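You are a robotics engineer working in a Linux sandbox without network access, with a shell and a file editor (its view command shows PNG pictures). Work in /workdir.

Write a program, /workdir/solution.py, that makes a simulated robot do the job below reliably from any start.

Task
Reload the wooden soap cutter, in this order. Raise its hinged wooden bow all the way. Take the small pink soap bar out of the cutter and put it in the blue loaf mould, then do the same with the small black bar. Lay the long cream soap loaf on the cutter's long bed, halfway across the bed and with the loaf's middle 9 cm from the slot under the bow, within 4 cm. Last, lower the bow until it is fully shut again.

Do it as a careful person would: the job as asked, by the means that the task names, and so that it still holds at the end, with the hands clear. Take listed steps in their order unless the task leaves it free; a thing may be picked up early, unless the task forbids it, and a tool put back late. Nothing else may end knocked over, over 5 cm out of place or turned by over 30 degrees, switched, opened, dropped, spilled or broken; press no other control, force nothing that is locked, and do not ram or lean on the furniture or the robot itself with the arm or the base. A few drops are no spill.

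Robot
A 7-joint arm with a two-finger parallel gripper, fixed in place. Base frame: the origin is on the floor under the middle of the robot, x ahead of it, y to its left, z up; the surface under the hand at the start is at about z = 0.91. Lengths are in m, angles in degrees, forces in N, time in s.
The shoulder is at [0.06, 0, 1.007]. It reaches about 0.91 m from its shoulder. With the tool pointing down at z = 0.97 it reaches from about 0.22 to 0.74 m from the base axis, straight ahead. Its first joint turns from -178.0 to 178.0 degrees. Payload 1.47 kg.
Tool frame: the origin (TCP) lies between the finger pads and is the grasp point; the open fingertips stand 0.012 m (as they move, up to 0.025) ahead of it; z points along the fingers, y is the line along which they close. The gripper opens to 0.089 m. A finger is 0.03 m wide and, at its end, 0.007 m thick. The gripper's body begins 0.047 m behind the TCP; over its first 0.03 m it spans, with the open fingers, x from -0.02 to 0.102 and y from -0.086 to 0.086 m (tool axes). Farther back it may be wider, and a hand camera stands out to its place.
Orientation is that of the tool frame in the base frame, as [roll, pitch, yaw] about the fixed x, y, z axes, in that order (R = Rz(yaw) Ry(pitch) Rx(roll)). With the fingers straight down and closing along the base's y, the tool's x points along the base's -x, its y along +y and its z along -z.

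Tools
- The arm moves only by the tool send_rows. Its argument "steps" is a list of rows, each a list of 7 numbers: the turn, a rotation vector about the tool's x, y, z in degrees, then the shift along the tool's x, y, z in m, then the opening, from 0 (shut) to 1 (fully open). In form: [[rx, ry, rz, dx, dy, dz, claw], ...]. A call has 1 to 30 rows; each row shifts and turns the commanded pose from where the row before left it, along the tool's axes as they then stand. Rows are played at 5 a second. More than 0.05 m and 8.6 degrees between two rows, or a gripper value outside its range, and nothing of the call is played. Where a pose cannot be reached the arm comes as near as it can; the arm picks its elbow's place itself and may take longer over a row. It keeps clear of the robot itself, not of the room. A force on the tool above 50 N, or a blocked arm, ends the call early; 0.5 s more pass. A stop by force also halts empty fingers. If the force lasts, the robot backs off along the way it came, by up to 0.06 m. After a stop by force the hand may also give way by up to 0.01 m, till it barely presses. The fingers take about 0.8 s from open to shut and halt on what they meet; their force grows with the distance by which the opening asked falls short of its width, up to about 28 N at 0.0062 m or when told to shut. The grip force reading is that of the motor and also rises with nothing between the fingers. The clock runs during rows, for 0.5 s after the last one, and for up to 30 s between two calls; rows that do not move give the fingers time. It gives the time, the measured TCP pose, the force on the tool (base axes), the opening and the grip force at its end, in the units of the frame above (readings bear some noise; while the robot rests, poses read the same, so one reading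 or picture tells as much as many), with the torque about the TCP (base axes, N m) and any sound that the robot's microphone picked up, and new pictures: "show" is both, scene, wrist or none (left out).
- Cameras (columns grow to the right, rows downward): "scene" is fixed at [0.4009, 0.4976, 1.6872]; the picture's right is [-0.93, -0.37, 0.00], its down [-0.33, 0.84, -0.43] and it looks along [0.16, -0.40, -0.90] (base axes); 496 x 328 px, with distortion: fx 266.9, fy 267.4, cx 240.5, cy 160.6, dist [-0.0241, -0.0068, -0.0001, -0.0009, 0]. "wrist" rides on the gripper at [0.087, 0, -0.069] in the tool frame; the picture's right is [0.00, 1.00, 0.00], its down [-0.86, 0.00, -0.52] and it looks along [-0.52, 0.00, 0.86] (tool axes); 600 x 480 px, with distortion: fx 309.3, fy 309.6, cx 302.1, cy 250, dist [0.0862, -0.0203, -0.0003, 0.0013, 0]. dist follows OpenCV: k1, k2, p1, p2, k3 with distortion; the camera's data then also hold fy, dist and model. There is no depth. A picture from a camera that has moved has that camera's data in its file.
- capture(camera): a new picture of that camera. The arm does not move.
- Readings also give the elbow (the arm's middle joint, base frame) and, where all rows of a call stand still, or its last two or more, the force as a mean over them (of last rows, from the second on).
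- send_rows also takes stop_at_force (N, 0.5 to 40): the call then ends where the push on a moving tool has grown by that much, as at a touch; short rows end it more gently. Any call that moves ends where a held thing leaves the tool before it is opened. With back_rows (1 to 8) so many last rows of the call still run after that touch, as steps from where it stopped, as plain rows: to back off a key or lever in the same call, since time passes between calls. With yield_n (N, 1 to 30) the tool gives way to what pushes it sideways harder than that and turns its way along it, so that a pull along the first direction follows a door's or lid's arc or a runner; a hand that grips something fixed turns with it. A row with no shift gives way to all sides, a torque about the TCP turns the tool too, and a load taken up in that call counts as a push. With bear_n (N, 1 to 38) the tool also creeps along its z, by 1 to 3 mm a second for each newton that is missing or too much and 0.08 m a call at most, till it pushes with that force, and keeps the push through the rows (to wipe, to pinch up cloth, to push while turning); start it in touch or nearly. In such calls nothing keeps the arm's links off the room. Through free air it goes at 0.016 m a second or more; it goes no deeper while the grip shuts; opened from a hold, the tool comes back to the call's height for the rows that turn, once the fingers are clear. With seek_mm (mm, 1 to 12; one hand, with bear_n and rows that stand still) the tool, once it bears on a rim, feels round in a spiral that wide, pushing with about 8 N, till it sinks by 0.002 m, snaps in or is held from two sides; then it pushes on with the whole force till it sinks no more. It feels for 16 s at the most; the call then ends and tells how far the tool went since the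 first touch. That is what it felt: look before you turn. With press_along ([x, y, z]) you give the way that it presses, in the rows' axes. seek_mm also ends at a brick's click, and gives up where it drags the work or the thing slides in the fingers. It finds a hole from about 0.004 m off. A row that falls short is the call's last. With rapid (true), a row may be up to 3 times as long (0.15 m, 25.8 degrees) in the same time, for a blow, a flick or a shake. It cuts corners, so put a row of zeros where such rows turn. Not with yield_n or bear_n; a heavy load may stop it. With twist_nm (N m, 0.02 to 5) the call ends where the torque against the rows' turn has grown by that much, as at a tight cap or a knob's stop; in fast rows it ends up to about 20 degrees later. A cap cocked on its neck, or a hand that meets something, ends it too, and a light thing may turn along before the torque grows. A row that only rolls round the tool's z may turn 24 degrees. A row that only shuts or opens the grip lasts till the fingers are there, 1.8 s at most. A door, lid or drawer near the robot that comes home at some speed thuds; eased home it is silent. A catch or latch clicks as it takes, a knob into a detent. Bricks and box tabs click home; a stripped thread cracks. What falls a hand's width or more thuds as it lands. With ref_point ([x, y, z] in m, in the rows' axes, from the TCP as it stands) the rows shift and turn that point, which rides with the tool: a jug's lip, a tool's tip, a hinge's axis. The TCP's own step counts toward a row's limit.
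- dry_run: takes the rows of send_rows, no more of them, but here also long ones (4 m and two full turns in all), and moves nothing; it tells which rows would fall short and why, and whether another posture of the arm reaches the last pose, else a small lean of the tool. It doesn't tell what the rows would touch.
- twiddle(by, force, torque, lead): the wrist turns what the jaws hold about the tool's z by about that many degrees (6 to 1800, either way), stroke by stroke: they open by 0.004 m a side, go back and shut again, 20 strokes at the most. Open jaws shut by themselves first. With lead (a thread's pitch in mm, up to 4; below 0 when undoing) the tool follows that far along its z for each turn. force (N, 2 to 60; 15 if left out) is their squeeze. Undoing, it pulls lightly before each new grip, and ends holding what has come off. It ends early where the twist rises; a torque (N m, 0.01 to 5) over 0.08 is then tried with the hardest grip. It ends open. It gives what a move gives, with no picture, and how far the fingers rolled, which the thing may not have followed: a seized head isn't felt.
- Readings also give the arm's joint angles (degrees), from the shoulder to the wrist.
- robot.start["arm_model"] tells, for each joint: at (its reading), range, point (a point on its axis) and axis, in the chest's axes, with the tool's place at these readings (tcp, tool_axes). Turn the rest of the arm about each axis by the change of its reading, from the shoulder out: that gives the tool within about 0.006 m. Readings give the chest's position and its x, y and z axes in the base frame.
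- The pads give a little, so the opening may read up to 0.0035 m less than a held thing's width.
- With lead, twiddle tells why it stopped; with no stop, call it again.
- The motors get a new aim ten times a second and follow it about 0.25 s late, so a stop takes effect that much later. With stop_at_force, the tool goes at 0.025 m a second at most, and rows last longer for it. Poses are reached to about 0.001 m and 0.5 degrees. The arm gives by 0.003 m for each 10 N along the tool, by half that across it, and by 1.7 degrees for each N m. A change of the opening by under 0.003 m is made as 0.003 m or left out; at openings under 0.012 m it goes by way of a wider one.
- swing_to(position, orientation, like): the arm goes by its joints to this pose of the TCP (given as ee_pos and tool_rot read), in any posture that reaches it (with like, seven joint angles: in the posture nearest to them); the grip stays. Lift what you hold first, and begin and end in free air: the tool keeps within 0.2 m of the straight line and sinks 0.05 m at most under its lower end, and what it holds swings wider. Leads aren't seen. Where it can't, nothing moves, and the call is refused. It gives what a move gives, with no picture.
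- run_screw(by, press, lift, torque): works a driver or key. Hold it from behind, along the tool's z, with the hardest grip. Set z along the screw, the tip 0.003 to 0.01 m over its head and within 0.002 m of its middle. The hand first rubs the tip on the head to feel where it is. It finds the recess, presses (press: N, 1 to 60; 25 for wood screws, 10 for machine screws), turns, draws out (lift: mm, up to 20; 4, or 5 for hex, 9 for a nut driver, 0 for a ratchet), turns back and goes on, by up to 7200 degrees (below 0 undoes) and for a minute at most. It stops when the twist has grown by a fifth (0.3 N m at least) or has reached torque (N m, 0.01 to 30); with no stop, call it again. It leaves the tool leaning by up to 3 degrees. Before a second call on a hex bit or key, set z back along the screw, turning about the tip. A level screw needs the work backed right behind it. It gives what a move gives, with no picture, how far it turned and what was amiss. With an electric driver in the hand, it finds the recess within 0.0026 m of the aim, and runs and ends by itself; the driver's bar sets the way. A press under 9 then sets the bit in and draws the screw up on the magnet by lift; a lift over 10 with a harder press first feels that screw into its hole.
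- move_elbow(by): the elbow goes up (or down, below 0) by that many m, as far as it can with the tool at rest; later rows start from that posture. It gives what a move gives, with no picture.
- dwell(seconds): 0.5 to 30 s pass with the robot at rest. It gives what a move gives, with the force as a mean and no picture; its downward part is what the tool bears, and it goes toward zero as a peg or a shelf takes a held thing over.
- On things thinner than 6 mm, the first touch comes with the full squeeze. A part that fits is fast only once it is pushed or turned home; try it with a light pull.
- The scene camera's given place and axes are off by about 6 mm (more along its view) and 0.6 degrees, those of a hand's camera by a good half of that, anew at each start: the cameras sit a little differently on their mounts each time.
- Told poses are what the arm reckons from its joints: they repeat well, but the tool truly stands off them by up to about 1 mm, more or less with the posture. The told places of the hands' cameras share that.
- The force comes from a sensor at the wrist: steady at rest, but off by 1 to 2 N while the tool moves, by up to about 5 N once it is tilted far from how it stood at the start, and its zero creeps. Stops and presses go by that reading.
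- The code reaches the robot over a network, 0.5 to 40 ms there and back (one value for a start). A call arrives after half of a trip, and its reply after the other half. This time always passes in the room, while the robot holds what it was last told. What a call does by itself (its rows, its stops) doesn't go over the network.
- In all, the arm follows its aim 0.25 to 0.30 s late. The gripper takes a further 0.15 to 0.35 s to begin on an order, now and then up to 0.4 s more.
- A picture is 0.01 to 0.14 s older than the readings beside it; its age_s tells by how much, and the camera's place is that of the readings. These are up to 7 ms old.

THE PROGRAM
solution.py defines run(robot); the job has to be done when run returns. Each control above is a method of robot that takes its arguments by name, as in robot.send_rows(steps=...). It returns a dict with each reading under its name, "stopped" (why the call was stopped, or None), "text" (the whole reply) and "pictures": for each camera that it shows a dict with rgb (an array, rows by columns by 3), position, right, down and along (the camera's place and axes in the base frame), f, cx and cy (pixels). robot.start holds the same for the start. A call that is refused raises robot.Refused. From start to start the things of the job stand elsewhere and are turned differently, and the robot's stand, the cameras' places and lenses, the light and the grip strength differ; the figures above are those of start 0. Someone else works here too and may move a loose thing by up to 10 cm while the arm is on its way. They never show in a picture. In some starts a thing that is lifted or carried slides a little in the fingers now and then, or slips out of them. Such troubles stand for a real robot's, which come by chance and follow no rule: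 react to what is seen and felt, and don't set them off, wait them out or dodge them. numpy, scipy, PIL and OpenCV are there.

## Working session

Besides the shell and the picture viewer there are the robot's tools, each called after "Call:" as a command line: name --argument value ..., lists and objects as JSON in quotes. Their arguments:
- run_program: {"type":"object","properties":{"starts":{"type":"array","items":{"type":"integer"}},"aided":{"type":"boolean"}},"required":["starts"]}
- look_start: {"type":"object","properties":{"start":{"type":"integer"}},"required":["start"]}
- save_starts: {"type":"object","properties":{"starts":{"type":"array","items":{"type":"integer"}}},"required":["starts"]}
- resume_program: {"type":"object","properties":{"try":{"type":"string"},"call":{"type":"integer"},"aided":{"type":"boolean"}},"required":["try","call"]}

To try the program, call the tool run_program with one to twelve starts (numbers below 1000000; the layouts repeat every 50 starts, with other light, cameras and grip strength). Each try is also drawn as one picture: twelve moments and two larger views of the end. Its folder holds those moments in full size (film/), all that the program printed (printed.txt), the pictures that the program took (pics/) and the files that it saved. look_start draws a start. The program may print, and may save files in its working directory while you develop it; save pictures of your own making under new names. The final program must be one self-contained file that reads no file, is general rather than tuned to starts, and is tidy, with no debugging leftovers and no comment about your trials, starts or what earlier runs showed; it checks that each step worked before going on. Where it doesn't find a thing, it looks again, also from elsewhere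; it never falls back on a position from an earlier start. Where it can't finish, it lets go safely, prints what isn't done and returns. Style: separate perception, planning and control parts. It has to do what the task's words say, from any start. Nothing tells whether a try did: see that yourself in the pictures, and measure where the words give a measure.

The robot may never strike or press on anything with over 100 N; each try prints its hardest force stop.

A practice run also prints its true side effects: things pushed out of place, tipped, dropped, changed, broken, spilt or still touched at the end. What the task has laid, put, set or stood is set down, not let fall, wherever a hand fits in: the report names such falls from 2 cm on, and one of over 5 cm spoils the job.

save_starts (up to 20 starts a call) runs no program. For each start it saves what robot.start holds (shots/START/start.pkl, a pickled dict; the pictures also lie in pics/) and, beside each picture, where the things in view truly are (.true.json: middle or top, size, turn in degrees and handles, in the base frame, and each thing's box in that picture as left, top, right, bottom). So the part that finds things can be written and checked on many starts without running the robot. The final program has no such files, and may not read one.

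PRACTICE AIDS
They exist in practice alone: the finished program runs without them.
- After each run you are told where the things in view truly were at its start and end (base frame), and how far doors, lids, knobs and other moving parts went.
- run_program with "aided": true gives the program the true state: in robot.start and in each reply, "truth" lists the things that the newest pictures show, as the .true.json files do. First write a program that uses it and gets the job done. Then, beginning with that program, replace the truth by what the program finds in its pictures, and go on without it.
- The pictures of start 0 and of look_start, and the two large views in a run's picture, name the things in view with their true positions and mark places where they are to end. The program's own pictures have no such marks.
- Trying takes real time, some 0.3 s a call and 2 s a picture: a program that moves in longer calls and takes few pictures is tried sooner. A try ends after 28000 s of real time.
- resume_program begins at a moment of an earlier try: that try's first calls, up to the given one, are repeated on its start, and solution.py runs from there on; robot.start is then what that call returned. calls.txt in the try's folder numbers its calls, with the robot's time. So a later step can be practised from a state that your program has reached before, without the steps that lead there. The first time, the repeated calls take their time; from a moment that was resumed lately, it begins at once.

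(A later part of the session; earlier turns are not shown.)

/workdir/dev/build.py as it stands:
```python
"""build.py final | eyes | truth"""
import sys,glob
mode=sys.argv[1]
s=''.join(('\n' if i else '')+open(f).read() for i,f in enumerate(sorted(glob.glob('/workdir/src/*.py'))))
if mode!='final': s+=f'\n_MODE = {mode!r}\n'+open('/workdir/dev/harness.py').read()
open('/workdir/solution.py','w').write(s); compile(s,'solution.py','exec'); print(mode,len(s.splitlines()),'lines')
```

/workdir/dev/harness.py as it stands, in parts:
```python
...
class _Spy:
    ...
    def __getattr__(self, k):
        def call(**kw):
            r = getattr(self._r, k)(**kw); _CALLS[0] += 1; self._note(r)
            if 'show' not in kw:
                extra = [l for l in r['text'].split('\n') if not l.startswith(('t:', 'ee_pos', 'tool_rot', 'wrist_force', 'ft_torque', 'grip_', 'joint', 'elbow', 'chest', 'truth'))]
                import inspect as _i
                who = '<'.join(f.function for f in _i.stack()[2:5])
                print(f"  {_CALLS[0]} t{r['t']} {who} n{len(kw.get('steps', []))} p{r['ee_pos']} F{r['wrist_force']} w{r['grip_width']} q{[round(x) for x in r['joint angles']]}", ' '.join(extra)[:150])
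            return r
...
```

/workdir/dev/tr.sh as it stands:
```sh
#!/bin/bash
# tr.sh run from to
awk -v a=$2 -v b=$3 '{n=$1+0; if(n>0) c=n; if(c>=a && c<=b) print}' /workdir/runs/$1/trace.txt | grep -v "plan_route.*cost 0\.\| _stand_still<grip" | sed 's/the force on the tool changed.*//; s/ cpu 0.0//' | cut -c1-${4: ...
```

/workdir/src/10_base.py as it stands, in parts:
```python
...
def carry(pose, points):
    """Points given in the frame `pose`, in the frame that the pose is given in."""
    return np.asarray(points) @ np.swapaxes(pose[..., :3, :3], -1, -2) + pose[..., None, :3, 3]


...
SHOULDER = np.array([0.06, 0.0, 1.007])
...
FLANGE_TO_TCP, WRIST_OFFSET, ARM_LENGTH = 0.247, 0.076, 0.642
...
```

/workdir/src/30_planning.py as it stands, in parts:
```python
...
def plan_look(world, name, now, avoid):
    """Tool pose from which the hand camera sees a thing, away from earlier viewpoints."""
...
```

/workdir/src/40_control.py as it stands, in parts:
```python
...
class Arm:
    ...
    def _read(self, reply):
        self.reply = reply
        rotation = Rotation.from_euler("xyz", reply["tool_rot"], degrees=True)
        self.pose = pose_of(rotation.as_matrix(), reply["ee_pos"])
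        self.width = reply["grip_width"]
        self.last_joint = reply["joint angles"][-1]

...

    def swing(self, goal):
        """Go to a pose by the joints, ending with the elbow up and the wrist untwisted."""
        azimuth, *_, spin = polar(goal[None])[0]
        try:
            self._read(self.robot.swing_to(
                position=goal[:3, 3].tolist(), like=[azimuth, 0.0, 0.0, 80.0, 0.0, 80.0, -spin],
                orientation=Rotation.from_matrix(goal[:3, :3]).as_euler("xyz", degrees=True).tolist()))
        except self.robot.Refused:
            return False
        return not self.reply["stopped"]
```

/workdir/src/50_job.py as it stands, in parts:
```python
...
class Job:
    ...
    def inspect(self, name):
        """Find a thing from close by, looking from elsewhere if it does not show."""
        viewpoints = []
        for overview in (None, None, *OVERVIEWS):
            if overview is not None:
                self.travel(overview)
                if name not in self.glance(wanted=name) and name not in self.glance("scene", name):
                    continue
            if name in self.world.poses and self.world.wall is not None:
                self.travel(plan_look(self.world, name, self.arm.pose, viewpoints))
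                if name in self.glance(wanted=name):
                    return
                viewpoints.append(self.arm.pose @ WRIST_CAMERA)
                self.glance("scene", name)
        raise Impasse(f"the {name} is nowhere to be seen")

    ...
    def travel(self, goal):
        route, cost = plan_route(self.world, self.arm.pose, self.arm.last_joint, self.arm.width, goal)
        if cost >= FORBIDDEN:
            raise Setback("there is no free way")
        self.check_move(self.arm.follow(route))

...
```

```bash
cd /workdir; for s in 8 25 33 38; do echo == $s; grep "plan_pick\|plan_set_down\|lower<\|in hand" runs/010_start$s/trace.txt | grep -v "slide<\|grip<" | head -14| sed 's/the force on the tool changed.*//' | cut -c1-170; done
```

```text
== 8
    plan_pick: axis 0 cost 9.4 tilt 47 cpu 4.1
      in hand pink bar [-0.0232  0.0002  0.0383] -> [-0.0231 -0.      0.0388] 0
    plan_set_down: row [ 0.     -0.0007  0.029   0.0099 -0.0991 -0.2291  0.014 ] cost 8.2 tilt 47 z 1.0014 open 0.0290 parked False cpu 0.5
      in hand pink bar [-0.0231 -0.      0.0388] -> [-0.0238 -0.0003  0.0385] 0
    plan_set_down: row [ 0.     -0.001   0.0295  0.3373 -0.0351 -0.1406  0.0138] cost 6.4 tilt 47 z 1.0014 open 0.0290 parked False cpu 0.2
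  56 t117.1 feel_towards<lower<set_down n18 p[0.2022, 0.7316, 1.0026] F[-0.4, -0.3, -0.4] w0.0248 q[58, 33, 29, 87, -66, 31, 67] 
    plan_pick: axis 1 cost 3.9 tilt 17 cpu 3.8
      in hand black bar [-0.0062 -0.0002  0.037 ] -> [-0.0062  0.0001  0.0376] 0
    plan_set_down: row [ 0.      0.0009 -0.0321 -3.053   5.5445  1.873   0.    ] cost 4.4 tilt 19 z 0.9842 open 0.0560 parked False cpu 0.5
      in hand black bar [-0.0062  0.0001  0.0376] -> [-0.0058  0.0004  0.0365] 6
    plan_set_down: row [ 0.      0.0008 -0.0314 -2.6711  5.7822  1.5368  0.0007] cost 3.0 tilt 19 z 0.9837 open 0.0560 parked False cpu 0.3
  76 t160.4 feel_towards<lower<set_down n22 p[0.1807, 0.6836, 0.984] F[0.5, 0.0, 0.4] w0.052 q[53, 42, 37, 67, -10, 65, -65] stopped in row 21: 
    plan_pick: axis 0 cost 0.0 tilt 0 cpu 0.9
      in hand loaf [ 0.0004 -0.0001  0.0129] -> [ 0.0001 -0.0006  0.0129] 0
== 25
    plan_pick: axis 1 cost 12.3 tilt 60 cpu 3.8
      in hand pink bar [-0.0295  0.0004  0.0215] -> [-0.0297  0.0004  0.0216] 0
    plan_set_down: row [ 4.     -0.0013  0.0295 15.149   6.3317 -5.0344  0.0067] cost 9.7 tilt 65 z 0.9902 open 0.0670 parked False cpu 0.5
      in hand pink bar [-0.0297  0.0004  0.0216] -> [-0.0297  0.0003  0.0215] 8
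    plan_set_down: row [ 4.     -0.0015  0.0295 14.9694  6.4038 -5.0344  0.0067] cost 9.6 tilt 65 z 0.9902 open 0.0670 parked False cpu 0.2
  56 t114.7 feel_towards<lower<set_down n20 p[0.1717, 0.8643, 0.9911] F[1.1, -0.5, 0.6] w0.0519 q[-77, -65, 140, 51, -15, 16, 65] 
    plan_pick: axis 1 cost 6.1 tilt 56 cpu 3.6
      in hand black bar [-0.0291 -0.0004  0.0243] -> [-0.0287 -0.0005  0.0247] 0
    plan_set_down: row [ 4.     -0.0017 -0.0315  6.0582  3.9431  0.2221  0.0041] cost 3.9 tilt 55 z 0.9875 open 0.0560 parked False cpu 0.6
      in hand black bar [-0.0287 -0.0005  0.0247] -> [-0.0281  0.      0.0252] 3
    plan_set_down: row [ 4.     -0.001  -0.0321  6.1185  3.9431  0.325   0.0043] cost 4.0 tilt 55 z 0.9874 open 0.0560 parked False cpu 0.2
  76 t156.6 feel_towards<lower<set_down n20 p[0.2106, 0.8199, 0.9881] F[0.6, 0.0, -0.6] w0.0519 q[-80, -55, 150, 58, -23, 28, 65] 
    plan_pick: axis 0 cost 0.0 tilt 0 cpu 0.9
      in hand loaf [-0.0002  0.0001  0.0175] -> [-0.0002  0.0005  0.0176] 0
== 33
    plan_pick: axis 0 cost 22.9 tilt 14 cpu 4.1
      in hand pink bar [-0.0161  0.0011  0.0432] -> [-0.0155  0.0002  0.0427] 0
    plan_set_down: row [ 7.      0.001   0.029   6.4122 -8.4223 -1.5098  0.0192] cost 21.0 tilt 67 z 0.9953 open 0.0290 parked False cpu 0.6
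      in hand pink bar [-0.0155  0.0002  0.0427] -> [-0.017   0.0002  0.0429] 81
    plan_set_down: row [ 7.      0.002   0.029   4.9243 -8.2157 -2.0779  0.0174] cost 17.7 tilt 67 z 0.9949 open 0.0290 parked False cpu 0.2
  56 t113.9 feel_towards<lower<set_down n18 p[0.193, 0.8437, 0.9945] F[-0.2, -0.7, -0.8] w0.0248 q[93, 57, -14, 52, -64, 31, 86] 
    plan_pick: axis 0 cost 21.2 tilt 15 cpu 3.8
      in hand black bar [ 0.0178 -0.0003  0.0315] -> [ 0.0177 -0.0003  0.0321] 0
    plan_set_down: row [  1.      -0.0027  -0.042   -6.5576 -11.3776   4.8871   0.017 ] cost 21.8 tilt 63 z 0.9942 open 0.0290 parked False cpu 0.6
      in hand black bar [ 0.0177 -0.0003  0.0321] -> [0.0176 0.0002 0.0317] 79
    plan_set_down: row [  1.      -0.0029  -0.042   -6.8655 -10.3115   4.3199   0.0183] cost 20.1 tilt 65 z 0.9944 open 0.0290 parked False cpu 0.3
  76 t156.9 feel_towards<lower<set_down n18 p[0.1472, 0.8055, 0.9947] F[1.2, 0.7, 1.4] w0.0252 q[83, 54, 22, 57, -89, 60, -79] 
    plan_pick: axis 0 cost 0.6 tilt 15 cpu 0.9
      in hand loaf [ 0.0029 -0.0005  0.012 ] -> [0.0028 0.0002 0.0117] 0
== 38
    plan_pick: axis 0 cost 7.5 tilt 37 cpu 3.7
      in hand pink bar [-0.0206  0.0008  0.0393] -> [-0.0205  0.0005  0.0401] 0
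    plan_set_down: row [ 0.      0.0006  0.0374 -0.7521 -1.5184 -0.1402  0.0124] cost 6.9 tilt 35 z 1.0017 open 0.0290 parked False cpu 0.5
      in hand pink bar [-0.0205  0.0005  0.0401] -> [-0.021  -0.0001  0.0427] 1
    plan_set_down: row [ 0.     -0.0003  0.039  -0.4427 -1.418  -0.3261  0.0099] cost 4.1 tilt 36 z 1.0016 open 0.0290 parked False cpu 0.2
  56 t117.7 feel_towards<lower<set_down n19 p[0.1504, 0.7773, 1.0011] F[0.2, 0.4, -0.5] w0.025 q[59, 48, 42, 66, -48, 45, 30] 
    plan_pick: axis 0 cost 5.9 tilt 16 cpu 3.4
      in hand black bar [-0.0104 -0.0002  0.0443] -> [-0.01    0.0003  0.0448] 0
    plan_set_down: row [ 4.      0.0006 -0.042   1.7818  1.9917 -0.0108  0.0097] cost 4.9 tilt 18 z 1.0002 open 0.0290 parked False cpu 0.5
      in hand black bar [-0.01    0.0003  0.0448] -> [-0.0111 -0.0007  0.044 ] 2
    plan_set_down: row [ 4.     -0.0001 -0.042   1.8964  2.1542 -0.0026  0.01  ] cost 4.2 tilt 18 z 1.0002 open 0.0290 parked False cpu 0.2
  76 t157.9 feel_towards<lower<set_down n19 p[0.1356, 0.7027, 0.9992] F[0.0, 0.1, -0.6] w0.025 q[64, 38, 32, 70, -24, 60, 16] 
    plan_pick: axis 0 cost 0.0 tilt 0 cpu 1.0
      in hand loaf [0.0001 0.0001 0.0172] -> [-0.0003 -0.0009  0.0173] 0
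```

```bash
cd /workdir; python3 - <<'EOF'
p='src/40_control.py'; s=open(p).read()
a=s.index("    def swing(self, goal):")
s=s[:a]+'''    def lift_elbow(self):
        """Bring the elbow back on top if it has wandered to one side."""
        outward = carry(self.pose, [(0.0, 0.0, -FLANGE_TO_TCP)])[0] - SHOULDER
        sideways = np.cross(Z, outward) / np.hypot(*outward[:2])
        if abs((self.reply["elbow"] - SHOULDER) @ sideways) > 0.04:
            try:
                self._read(self.robot.move_elbow(by=0.15))
            except self.robot.Refused:
                pass
'''
open(p,'w').write(s)
p='src/50_job.py'; s=open(p).read()
s=s.replace('''                self.travel(plan_look(self.world, name, self.arm.pose, viewpoints))
''','''                self.travel(plan_look(self.world, name, self.arm.pose, viewpoints))
                self.arm.lift_elbow()
''')
open(p,'w').write(s)
s=open('dev/harness.py').read()
s=s.replace("""q{[round(x) for x in r['joint angles']]}\"""","""q{[round(x) for x in r['joint angles']]} e{[round(x, 2) for x in r['elbow']]}\"""")
open('dev/harness.py','w').write(s)
EOF
python3 dev/build.py truth
```

```text
truth 1119 lines
```

Call:
run_program --starts '[5,1,7,9,10,16,24,29]' --aided true

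```text
start 5: the program ran to its end; ended at 271 s after 138 calls; force stops 0; side effects: none; picture: runs/011_start5/film.png
truly, at the start (base frame, m): cutter bow middle [0.335, 0.441, 1.029], turned to -0.0 degrees (shut 0.0, open 68.0); pink clay soap bar middle [0.285, 0.47, 0.985], turned -135.0 degrees; silicone loaf mould middle [0.115, 0.794, 0.945], turned -51.0 degrees; charcoal soap bar middle [0.228, 0.527, 0.985], turned -135.0 degrees; oat soap loaf middle [0.026, 0.688, 0.939], turned 109.0 degrees; soap cutter bed top [0.285, 0.47, 0.956], turned -45.0 degrees; wing nut middle [0.399, 0.383, 0.964], turned to 0.0 degrees (shut 0.0, open 360.0); wooden soap cutter middle [0.281, 0.489, 0.968], turned -45.0 degrees
truly, at the end (base frame, m): cutter bow middle [0.335, 0.441, 1.029], turned to -0.0 degrees (shut 0.0, open 68.0); pink clay soap bar middle [0.093, 0.824, 0.944], turned -137.0 degrees; silicone loaf mould middle [0.115, 0.794, 0.945], turned -51.0 degrees; charcoal soap bar middle [0.138, 0.769, 0.944], turned -141.0 degrees; oat soap loaf middle [0.263, 0.507, 0.985], turned -45.0 degrees; wing nut middle [0.399, 0.384, 0.964], turned to 0.0 degrees (shut 0.0, open 360.0); microwave door middle [0.574, -0.11, 1.051], turned to 0.0 degrees (shut 0.0, open 100.0)
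truly, parts that move: cutter bow turns from 0 (shut) to 68 (open) degrees: -0 at the start, -0 to 68 on the way, -0 at the end; wing nut turns from 0 (shut) to 360 (open) degrees: 0 at the start, 0 to 0 on the way, 0 at the end; dial turns from 0 (shut) to 355 (open) degrees: 0 at the start, 0 to 0 on the way, 0 at the end; tap lever turns from 0 (shut) to 40 (open) degrees: -0 at the start, -0 to -0 on the way, -0 at the end; microwave door turns from 0 (shut) to 100 (open) degrees: 0 at the start, 0 to 0 on the way, 0 at the end
[137] The cutter is reloaded.

start 1: the program ran to its end; ended at 94 s after 57 calls; force stops 0; side effects: none; picture: runs/011_start1/film.png
truly, at the start (base frame, m): cutter bow middle [0.565, -0.009, 1.029], turned to -0.0 degrees (shut 0.0, open 68.0); pink clay soap bar middle [0.55, 0.047, 0.985], turned 180.0 degrees; silicone loaf mould middle [0.502, 0.433, 0.945], turned -80.0 degrees; charcoal soap bar middle [0.55, 0.127, 0.985], turned 180.0 degrees; oat soap loaf middle [0.3, 0.474, 0.939], turned -34.0 degrees; soap cutter bed top [0.55, 0.047, 0.956], turned -90.0 degrees; wooden soap cutter middle [0.561, 0.063, 0.968], turned -90.0 degrees; wing nut middle [0.569, -0.095, 0.964], turned to 0.0 degrees (shut 0.0, open 360.0)
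truly, at the end (base frame, m): cutter bow middle [0.649, -0.01, 1.066], turned to 46.4 degrees (shut 0.0, open 68.0); pink clay soap bar middle [0.55, 0.047, 0.985], turned -180.0 degrees; silicone loaf mould middle [0.502, 0.433, 0.945], turned -80.0 degrees; charcoal soap bar middle [0.55, 0.127, 0.985], turned -180.0 degrees; oat soap loaf middle [0.3, 0.474, 0.939], turned -34.0 degrees; soap cutter bed top [0.55, 0.047, 0.956], turned -90.0 degrees; wooden soap cutter middle [0.561, 0.063, 0.968], turned -90.0 degrees; lid middle [0.75, 0.23, 1.177], turned -90.0 degrees
truly, parts that move: cutter bow turns from 0 (shut) to 68 (open) degrees: -0 at the start, -0 to 46.4 on the way, 46.4 at the end; wing nut turns from 0 (shut) to 360 (open) degrees: 0 at the start, 0 to 0 on the way, 0 at the end; dial turns from 0 (shut) to 355 (open) degrees: 0 at the start, 0 to 0 on the way, 0 at the end
[30] Trying again: the bow cannot be reached.
[34] Trying again: the bow cannot be reached.
[38] Trying again: the bow cannot be reached.
[42] Trying again: the bow cannot be reached.
[46] Trying again: the bow cannot be reached.
[50] Trying again: the bow cannot be reached.
[54] Trying again: the bow cannot be reached.
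[56] Stopped, as the bow cannot be reached. Not done: raise the bow; put the pink bar in the mould; put the black bar in the mould; lay the loaf on the bed; shut the bow.

start 7: the program ran to its end; ended at 271 s after 139 calls; force stops 0; side effects: none; picture: runs/011_start7/film.png
truly, at the start (base frame, m): cutter bow middle [0.531, -0.009, 1.029], turned to -0.0 degrees (shut 0.0, open 68.0); pink clay soap bar middle [0.516, 0.047, 0.985], turned 180.0 degrees; silicone loaf mould middle [0.574, 0.395, 0.945], turned 82.0 degrees; charcoal soap bar middle [0.516, 0.127, 0.985], turned 180.0 degrees; oat soap loaf middle [0.273, 0.166, 0.939], turned 105.0 degrees; soap cutter bed top [0.516, 0.047, 0.956], turned -90.0 degrees; wing nut middle [0.535, -0.095, 0.964], turned to 0.0 degrees (shut 0.0, open 360.0); microwave door middle [0.278, -0.534, 1.051], turned to 0.0 degrees (shut 0.0, open 100.0)
truly, at the end (base frame, m): cutter bow middle [0.531, -0.009, 1.029], turned to -0.0 degrees (shut 0.0, open 68.0); pink clay soap bar middle [0.582, 0.428, 0.944], turned 172.0 degrees; silicone loaf mould middle [0.574, 0.394, 0.945], turned 82.0 degrees; charcoal soap bar middle [0.569, 0.358, 0.944], turned 172.0 degrees; oat soap loaf middle [0.527, 0.086, 0.985], turned -90.0 degrees; soap cutter bed top [0.516, 0.047, 0.956], turned -90.0 degrees; wooden soap cutter middle [0.527, 0.064, 0.968], turned -90.0 degrees; lid middle [0.75, 0.23, 1.177], turned -90.0 degrees
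truly, parts that move: cutter bow turns from 0 (shut) to 68 (open) degrees: -0 at the start, -0 to 68 on the way, -0 at the end; wing nut turns from 0 (shut) to 360 (open) degrees: 0 at the start, 0 to 0 on the way, 0 at the end; microwave door turns from 0 (shut) to 100 (open) degrees: 0 at the start, 0 to 0 on the way, 0 at the end; dial turns from 0 (shut) to 355 (open) degrees: 0 at the start, 0 to 0 on the way, 0 at the end; tap lever turns from 0 (shut) to 40 (open) degrees: -0 at the start, -0 to -0 on the way, -0 at the end
[138] The cutter is reloaded.

start 9: the program ran to its end; ended at 264 s after 134 calls; force stops 0; side effects: none; picture: runs/011_start9/film.png
truly, at the start (base frame, m): cutter bow middle [0.475, 0.392, 1.029], turned to -0.0 degrees (shut 0.0, open 68.0); pink clay soap bar middle [0.425, 0.421, 0.985], turned -135.0 degrees; silicone loaf mould middle [0.124, 0.627, 0.945], turned -64.0 degrees; charcoal soap bar middle [0.368, 0.477, 0.985], turned -135.0 degrees; oat soap loaf middle [0.218, 0.315, 0.939], turned -56.0 degrees; soap cutter bed top [0.425, 0.421, 0.956], turned -45.0 degrees; wooden soap cutter middle [0.421, 0.44, 0.968], turned -45.0 degrees
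truly, at the end (base frame, m): cutter bow middle [0.475, 0.392, 1.029], turned to -0.0 degrees (shut 0.0, open 68.0); pink clay soap bar middle [0.108, 0.659, 0.944], turned -154.0 degrees; silicone loaf mould middle [0.124, 0.627, 0.945], turned -64.0 degrees; charcoal soap bar middle [0.145, 0.599, 0.944], turned -154.0 degrees; oat soap loaf middle [0.404, 0.457, 0.985], turned -45.0 degrees; soap cutter bed top [0.425, 0.421, 0.956], turned -45.0 degrees; wing nut middle [0.539, 0.334, 0.964], turned to 0.0 degrees (shut 0.0, open 360.0); wooden soap cutter middle [0.421, 0.44, 0.968], turned -45.0 degrees
truly, parts that move: cutter bow turns from 0 (shut) to 68 (open) degrees: -0 at the start, -0 to 68 on the way, -0 at the end; wing nut turns from 0 (shut) to 360 (open) degrees: 0 at the start, 0 to 0 on the way, 0 at the end; dial turns from 0 (shut) to 355 (open) degrees: 0 at the start, 0 to 0 on the way, 0 at the end
[133] The cutter is reloaded.

start 10: the program ran to its end; ended at 290 s after 152 calls; force stops 0; side effects: none; picture: runs/011_start10/film.png
truly, at the start (base frame, m): cutter bow middle [0.357, 0.343, 1.029], turned to -0.0 degrees (shut 0.0, open 68.0); pink clay soap bar middle [0.306, 0.373, 0.985], turned -135.0 degrees; silicone loaf mould middle [-0.01, 0.563, 0.945], turned -12.0 degrees; charcoal soap bar middle [0.25, 0.429, 0.985], turned -135.0 degrees; oat soap loaf middle [0.073, 0.356, 0.939], turned 137.0 degrees; soap cutter bed top [0.306, 0.373, 0.956], turned -45.0 degrees; wooden soap cutter middle [0.302, 0.392, 0.968], turned -45.0 degrees
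truly, at the end (base frame, m): cutter bow middle [0.357, 0.344, 1.029], turned to -0.0 degrees (shut 0.0, open 68.0); pink clay soap bar middle [-0.045, 0.575, 0.944], turned -102.0 degrees; silicone loaf mould middle [-0.011, 0.563, 0.945], turned -12.0 degrees; charcoal soap bar middle [0.022, 0.554, 0.944], turned -102.0 degrees; oat soap loaf middle [0.284, 0.409, 0.985], turned 135.0 degrees; wing nut middle [0.42, 0.286, 0.964], turned to 0.0 degrees (shut 0.0, open 360.0); wooden soap cutter middle [0.302, 0.392, 0.968], turned -45.0 degrees
truly, parts that move: cutter bow turns from 0 (shut) to 68 (open) degrees: -0 at the start, -0 to 68 on the way, -0 at the end; wing nut turns from 0 (shut) to 360 (open) degrees: 0 at the start, 0 to 0 on the way, 0 at the end; dial turns from 0 (shut) to 355 (open) degrees: 0 at the start, 0 to 0 on the way, 0 at the end
[75] Trying again: the black bar slipped out of the fingers.
[151] The cutter is reloaded.

start 16: the program ran to its end; ended at 266 s after 138 calls; force stops 0; side effects: none; picture: runs/011_start16/film.png
truly, at the start (base frame, m): cutter bow middle [0.381, 0.297, 1.029], turned to -0.0 degrees (shut 0.0, open 68.0); pink clay soap bar middle [0.33, 0.326, 0.985], turned -135.0 degrees; silicone loaf mould middle [0.209, 0.651, 0.945], turned 8.0 degrees; charcoal soap bar middle [0.274, 0.383, 0.985], turned -135.0 degrees; oat soap loaf middle [0.09, 0.502, 0.939], turned -145.0 degrees; soap cutter bed top [0.33, 0.326, 0.956], turned -45.0 degrees
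truly, at the end (base frame, m): cutter bow middle [0.381, 0.297, 1.029], turned to 0.0 degrees (shut 0.0, open 68.0); pink clay soap bar middle [0.242, 0.658, 0.944], turned -82.0 degrees; silicone loaf mould middle [0.208, 0.65, 0.945], turned 7.0 degrees; charcoal soap bar middle [0.172, 0.642, 0.944], turned -83.0 degrees; oat soap loaf middle [0.309, 0.362, 0.985], turned -45.0 degrees; wing nut middle [0.444, 0.239, 0.964], turned to 0.0 degrees (shut 0.0, open 360.0); wooden soap cutter middle [0.326, 0.345, 0.968], turned -45.0 degrees
truly, parts that move: cutter bow turns from 0 (shut) to 68 (open) degrees: -0 at the start, -0 to 68 on the way, 0 at the end; wing nut turns from 0 (shut) to 360 (open) degrees: 0 at the start, 0 to 0 on the way, 0 at the end; dial turns from 0 (shut) to 355 (open) degrees: 0 at the start, 0 to 0 on the way, 0 at the end
[137] The cutter is reloaded.

start 24: the program ran to its end; ended at 97 s after 57 calls; force stops 0; side effects: none; picture: runs/011_start24/film.png
truly, at the start (base frame, m): cutter bow middle [0.654, -0.06, 1.029], turned to -0.0 degrees (shut 0.0, open 68.0); pink clay soap bar middle [0.639, -0.003, 0.985], turned 180.0 degrees; silicone loaf mould middle [0.694, 0.389, 0.945], turned -73.0 degrees; charcoal soap bar middle [0.639, 0.077, 0.985], turned 180.0 degrees; oat soap loaf middle [0.38, 0.326, 0.939], turned -73.0 degrees; soap cutter bed top [0.639, -0.003, 0.956], turned -90.0 degrees
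truly, at the end (base frame, m): cutter bow middle [0.738, -0.06, 1.066], turned to 46.7 degrees (shut 0.0, open 68.0); pink clay soap bar middle [0.639, -0.003, 0.985], turned 180.0 degrees; silicone loaf mould middle [0.694, 0.389, 0.945], turned -73.0 degrees; charcoal soap bar middle [0.639, 0.077, 0.985], turned 180.0 degrees; oat soap loaf middle [0.38, 0.326, 0.939], turned -73.0 degrees; soap cutter bed top [0.639, -0.003, 0.956], turned -90.0 degrees
truly, parts that move: cutter bow turns from 0 (shut) to 68 (open) degrees: -0 at the start, -0 to 46.7 on the way, 46.7 at the end; wing nut turns from 0 (shut) to 360 (open) degrees: 0 at the start, 0 to 0 on the way, 0 at the end; tap lever turns from 0 (shut) to 40 (open) degrees: -0 at the start, -0 to -0 on the way, -0 at the end; tap spout turns from 0 (shut) to 60 (open) degrees: 0 at the start, 0 to 0 on the way, 0 at the end; dial turns from 0 (shut) to 355 (open) degrees: 0 at the start, 0 to 0 on the way, 0 at the end
[30] Trying again: the bow cannot be reached.
[34] Trying again: the bow cannot be reached.
[38] Trying again: the bow cannot be reached.
[42] Trying again: the bow cannot be reached.
[46] Trying again: the bow cannot be reached.
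[50] Trying again: the bow cannot be reached.
[54] Trying again: the bow cannot be reached.
[56] Stopped, as the bow cannot be reached. Not done: raise the bow; put the pink bar in the mould; put the black bar in the mould; lay the loaf on the bed; shut the bow.

start 29: the program ran to its end; ended at 294 s after 148 calls; force stops 0; side effects: none; picture: runs/011_start29/film.png
truly, at the start (base frame, m): cutter bow middle [0.485, 0.362, 1.029], turned to -0.0 degrees (shut 0.0, open 68.0); pink clay soap bar middle [0.435, 0.391, 0.985], turned -135.0 degrees; silicone loaf mould middle [0.201, 0.671, 0.945], turned -73.0 degrees; charcoal soap bar middle [0.378, 0.448, 0.985], turned -135.0 degrees; oat soap loaf middle [0.039, 0.578, 0.939], turned 9.0 degrees; soap cutter bed top [0.435, 0.391, 0.956], turned -45.0 degrees; wing nut middle [0.549, 0.304, 0.964], turned to 0.0 degrees (shut 0.0, open 360.0); microwave door middle [0.68, -0.145, 1.051], turned to 0.0 degrees (shut 0.0, open 100.0)
truly, at the end (base frame, m): cutter bow middle [0.486, 0.362, 1.029], turned to -0.0 degrees (shut 0.0, open 68.0); pink clay soap bar middle [0.196, 0.705, 0.944], turned -163.0 degrees; silicone loaf mould middle [0.201, 0.671, 0.945], turned -73.0 degrees; charcoal soap bar middle [0.214, 0.637, 0.944], turned -163.0 degrees; oat soap loaf middle [0.415, 0.426, 0.985], turned -45.0 degrees; soap cutter bed top [0.436, 0.391, 0.956], turned -45.0 degrees; wing nut middle [0.55, 0.304, 0.964], turned to 0.0 degrees (shut 0.0, open 360.0); wooden soap cutter middle [0.431, 0.41, 0.968], turned -45.0 degrees
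truly, parts that move: cutter bow turns from 0 (shut) to 68 (open) degrees: -0 at the start, -0 to 65.5 on the way, -0 at the end; wing nut turns from 0 (shut) to 360 (open) degrees: 0 at the start, 0 to 0 on the way, 0 at the end; microwave door turns from 0 (shut) to 100 (open) degrees: 0 at the start, 0 to 0 on the way, 0 at the end; dial turns from 0 (shut) to 355 (open) degrees: 0 at the start, 0 to 0 on the way, 0 at the end
[53] Trying again: the pink bar slipped out of the fingers.
[147] The cutter is reloaded.
```

```bash
cd /workdir; dev/tr.sh 011_start29 30 42 200 | grep -v "see wrist in insp"; grep -h "move_elbow\|lift_elbow" runs/011_*/trace.txt | cut -c1-260 | head -8; dev/tr.sh 011_start29 52 58; dev/tr.sh 011_start10 73 80; for r in runs/01[01]_*; do grep -h "swing_bow" $r/trace.txt | grep "n2[0-9]" | sed 's/.*swing_bow<stroke<turn_bow//; s/p\[[^]]*\]//; s/q\[.*stopped in/ /; s/: the force.*//' | tr '\n' '|'; echo; done
```

```text
  30 t59.2 travel<stroke<turn_bow n7 p[0.5036, 0.3719, 1.187] F[-0.3, 0.5, -0.3] w0.0448 q[80, -14, -38, 114, -5, 30, -3] e[0.09, -0.04, 1.3] 
    31 see wrist in stroke want cutter: black bar(0.378,0.447,0.985) cutter(0.543,0.424,0.910) loaf(0.039,0.578,0.939) mould(0.201,0.671,0.910) pink bar(0.435,0.391,0.985) bow 47.0/47.0
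  32 t61.0 slide<reach_for<stroke n2 p[0.5048, 0.3729, 1.1844] F[-0.5, 0.4, -0.2] w0.0448 q[80, -14, -38, 115, -5, 28, -3] e[0.09, -0.04, 1.3] 
  33 t64.7 feel_towards<reach_for<stroke n14 p[0.5327, 0.4037, 1.1455] F[-0.7, 0.6, -0.2] w0.0448 q[84, -3, -44, 112, 10, 23, -14] e[0.1, 0.02, 1.3] 
  34 t66.2 grip<reach_for<stroke n1 p[0.532, 0.4041, 1.1453] F[-0.9, 2.7, 0.0] w0.0179 q[84, -3, -44, 112, 10, 23, -14] e[0.1, 0.02, 1.3] mean force: [-0.83, 1.21, -0.15]
  35 t69.2 swing_bow<stroke<turn_bow n12 p[0.5729, 0.4449, 1.1431] F[-3.1, 0.6, 0.4] w0.0179 q[71, 23, -42, 75, 27, 59, -19] e[0.14, 0.13, 1.26] 
  36 t71.0 swing_bow<stroke<turn_bow n21 p[0.577, 0.4491, 1.1422] F[-1.5, 0.6, 0.3] w0.0179 q[68, 26, -42, 70, 28, 63, -18] e[0.15, 0.14, 1.25] stopped in row 7: 
  37 t72.0 swing_bow<stroke<turn_bow n17 p[0.5774, 0.4494, 1.1421] F[-1.2, 0.3, 0.2] w0.0179 q[68, 27, -41, 69, 28, 64, -18] e[0.15, 0.14, 1.25] stopped in row 3: 
  38 t73.4 grip<stroke<turn_bow n1 p[0.5772, 0.4493, 1.1412] F[-0.5, 0.3, -0.1] w0.0448 q[68, 27, -41, 68, 27, 65, -18] e[0.16, 0.14, 1.25] mean force: [-0.76, 0.28, 0.09]
  39 t75.2 slide<stroke<turn_bow n6 p[0.5593, 0.4278, 1.1942] F[-0.5, 0.3, -0.1] w0.0448 q[67, 23, -42, 64, 25, 72, -16] e[0.15, 0.13, 1.26] 
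  40 t77.2 travel<inspect<turn_bow n7 p[0.4221, 0.3852, 1.2571] F[-0.4, 0.1, 0.1] w0.0448 q[86, -7, -35, 86, -5, 72, 4] e[0.09, 0.0, 1.3] 
  42 t81.7 travel<inspect<move_soap n15 p[0.1622, 0.626, 1.0934] F[-0.1, 0.2, 0.0] w0.0448 q[104, 15, -22, 87, -11, 58, 41] e[0.05, 0.13, 1.28] 
  52 t101.2 grip<reach_for<pick_up n1 p[0.4335, 0.3879, 1.0177] F[-0.4, 0.0, 0.1] w0.0521 q[68, -9, -22, 133, -12, 21, 10] e[0.08, -0.01, 1.3] mean force: [-0.43, -0.01, 0.12]
  53 t102.6 slide<pick_up<move_soap n7 p[0.4331, 0.3875, 1.0639] F[-0.6, 0.0, 0.1] w0.0344 q[68, -12, -21, 128, -11, 29, 10] e[0.07, -0.02, 1.3] stopped in row 5: the held thing left the tool; the commanded pose is now the measured one
Trying again: the pink bar slipped out of the fingers.
  54 t104.2 grip<get_clear<persist n1 p[0.433, 0.3875, 1.0639] F[-0.4, 0.1, 0.0] w0.0496 q[68, -12, -21, 128, -11, 29, 10] e[0.07, -0.02, 1.3] mean force: [-0.51, 0.11, -0.11]
  55 t105.8 slide<get_clear<persist n5 p[0.433, 0.3872, 1.0938] F[-0.6, 0.2, -0.3] w0.0496 q[68, -14, -20, 124, -11, 34, 9] e[0.07, -0.03, 1.3] 
  56 t109.2 travel<inspect<move_soap n14 p[0.1628, 0.6268, 1.0967] F[-0.2, -0.1, 0.0] w0.0496 q[84, 15, 2, 85, -18, 60, 42] e[0.07, 0.13, 1.28] 
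    57 see wrist in inspect want mould: black bar(0.379,0.447,0.985) cutter(0.544,0.424,0.910) loaf(0.039,0.578,0.939) mould(0.201,0.671,0.910) pink bar(0.436,0.389,0.985) bow 65.5/65.5
  58 t113.5 travel<inspect<move_soap n14 p[0.4063, 0.3539, 1.1367] F[-0.4, 0.0, 0.0] w0.0496 q[67, -17, -19, 115, -6, 56, 0] e[0.06, -0.04, 1.3] 
  73 t139.8 feel_towards<reach_for<pick_up n14 p[0.248, 0.428, 1.0086] F[0.2, -0.5, 0.2] w0.0672 q[80, -2, -14, 112, 0, 70, 22] e[0.08, 0.04, 1.3] 
  74 t141.7 grip<reach_for<pick_up n1 p[0.2481, 0.4279, 1.0089] F[0.2, -0.7, 0.3] w0.052 q[80, -2, -14, 112, 0, 70, 22] e[0.08, 0.04, 1.3] mean force: [0.24, -0.64, 0.36]
  75 t143.9 slide<pick_up<move_soap n8 p[0.2475, 0.4284, 1.0696] F[0.2, -0.4, 0.5] w0.0412 q[80, -2, -13, 103, -1, 79, 22] e[0.08, 0.04, 1.3] stopped in row 8: the held thing left the tool; the commanded pose is now the measured one
Trying again: the black bar slipped out of the fingers.
  76 t145.7 grip<get_clear<persist n1 p[0.2474, 0.4281, 1.0695] F[0.3, -0.5, 0.2] w0.056 q[80, -2, -13, 103, -1, 79, 22] e[0.08, 0.04, 1.3] mean force: [0.17, -0.45, 0.23]
  77 t147.3 slide<get_clear<persist n5 p[0.2476, 0.4285, 1.0993] F[0.0, -0.2, 0.4] w0.056 q[79, -2, -12, 97, 0, 84, 22] e[0.08, 0.04, 1.3] 
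  78 t150.3 travel<inspect<move_soap n12 p[-0.041, 0.5042, 1.111] F[0.7, -0.7, 1.2] w0.056 q[94, 0, 11, 97, -9, 75, 42] e[0.05, 0.05, 1.3] 
    79 see wrist in inspect want mould: black bar(0.248,0.429,0.985) cutter(0.414,0.406,0.910) loaf(0.073,0.356,0.939) mould(-0.011,0.563,0.910) pink bar(-0.045,0.575,0.944) bow 68.0/68.0
  80 t154.2 travel<inspect<move_soap n12 p[0.2171, 0.3665, 1.1478] F[0.6, -0.4, 1.2] w0.056 q[85, -25, -13, 114, -8, 78, 8] e[0.06, -0.08, 1.29] 
 n23  F[-0.1, -0.1, 1.8] w0.018   row 14| n22  F[0.6, 0.4, 1.8] w0.018   row 14|
 n22  F[-0.9, 0.2, 0.1] w0.0181   row 13| n21  F[-0.6, 1.0, 0.9] w0.0181   row 13|
 n23  F[-0.7, 0.3, -0.6] w0.0181   row 13| n22  F[-0.9, -0.9, 0.1] w0.0181   row 6|
 n22  F[-0.5, -0.8, 0.0] w0.018   row 13| n22  F[0.6, -0.5, 0.7] w0.018   row 13|
 n23  F[-0.2, -1.2, -0.3] w0.0181   row 13| n22  F[-0.1, -0.3, 0.3] w0.0181   row 14|
 n23  F[2.4, -0.4, 0.5] w0.0179   row 14| n22  F[0.2, 1.0, 0.8] w0.0179   row 14|
 n22  F[1.4, 0.2, 1.2] w0.0178   row 13| n22  F[0.8, -0.6, -0.2] w0.0178   row 15|
 n23  F[0.3, -1.0, 1.0] w0.018   row 13| n22  F[-0.3, 0.6, 0.4] w0.018   row 13|

 n21  F[0.9, -1.1, 2.0] w0.018   row 13| n23  F[2.1, 0.9, 4.1] w0.018   row 14|
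 n23  F[-0.2, -1.7, 1.0] w0.018   row 13| n22  F[0.8, 0.1, 1.5] w0.018   row 15|

 n21  F[-1.5, 0.6, 0.3] w0.0179   row 7| n22  F[-1.2, 1.0, -0.4] w0.0179   row 13|
 n22  F[1.4, -0.3, 1.0] w0.0178   row 13| n22  F[0.5, -0.3, 0.5] w0.0178   row 14|
 n22  F[-0.6, -0.1, 0.2] w0.018   row 12| n22  F[1.6, -0.3, -0.4] w0.018   row 13|
 n22  F[0.2, 0.2, 1.1] w0.018   row 13| n22  F[-0.2, 1.7, -0.1] w0.018   row 14|
```

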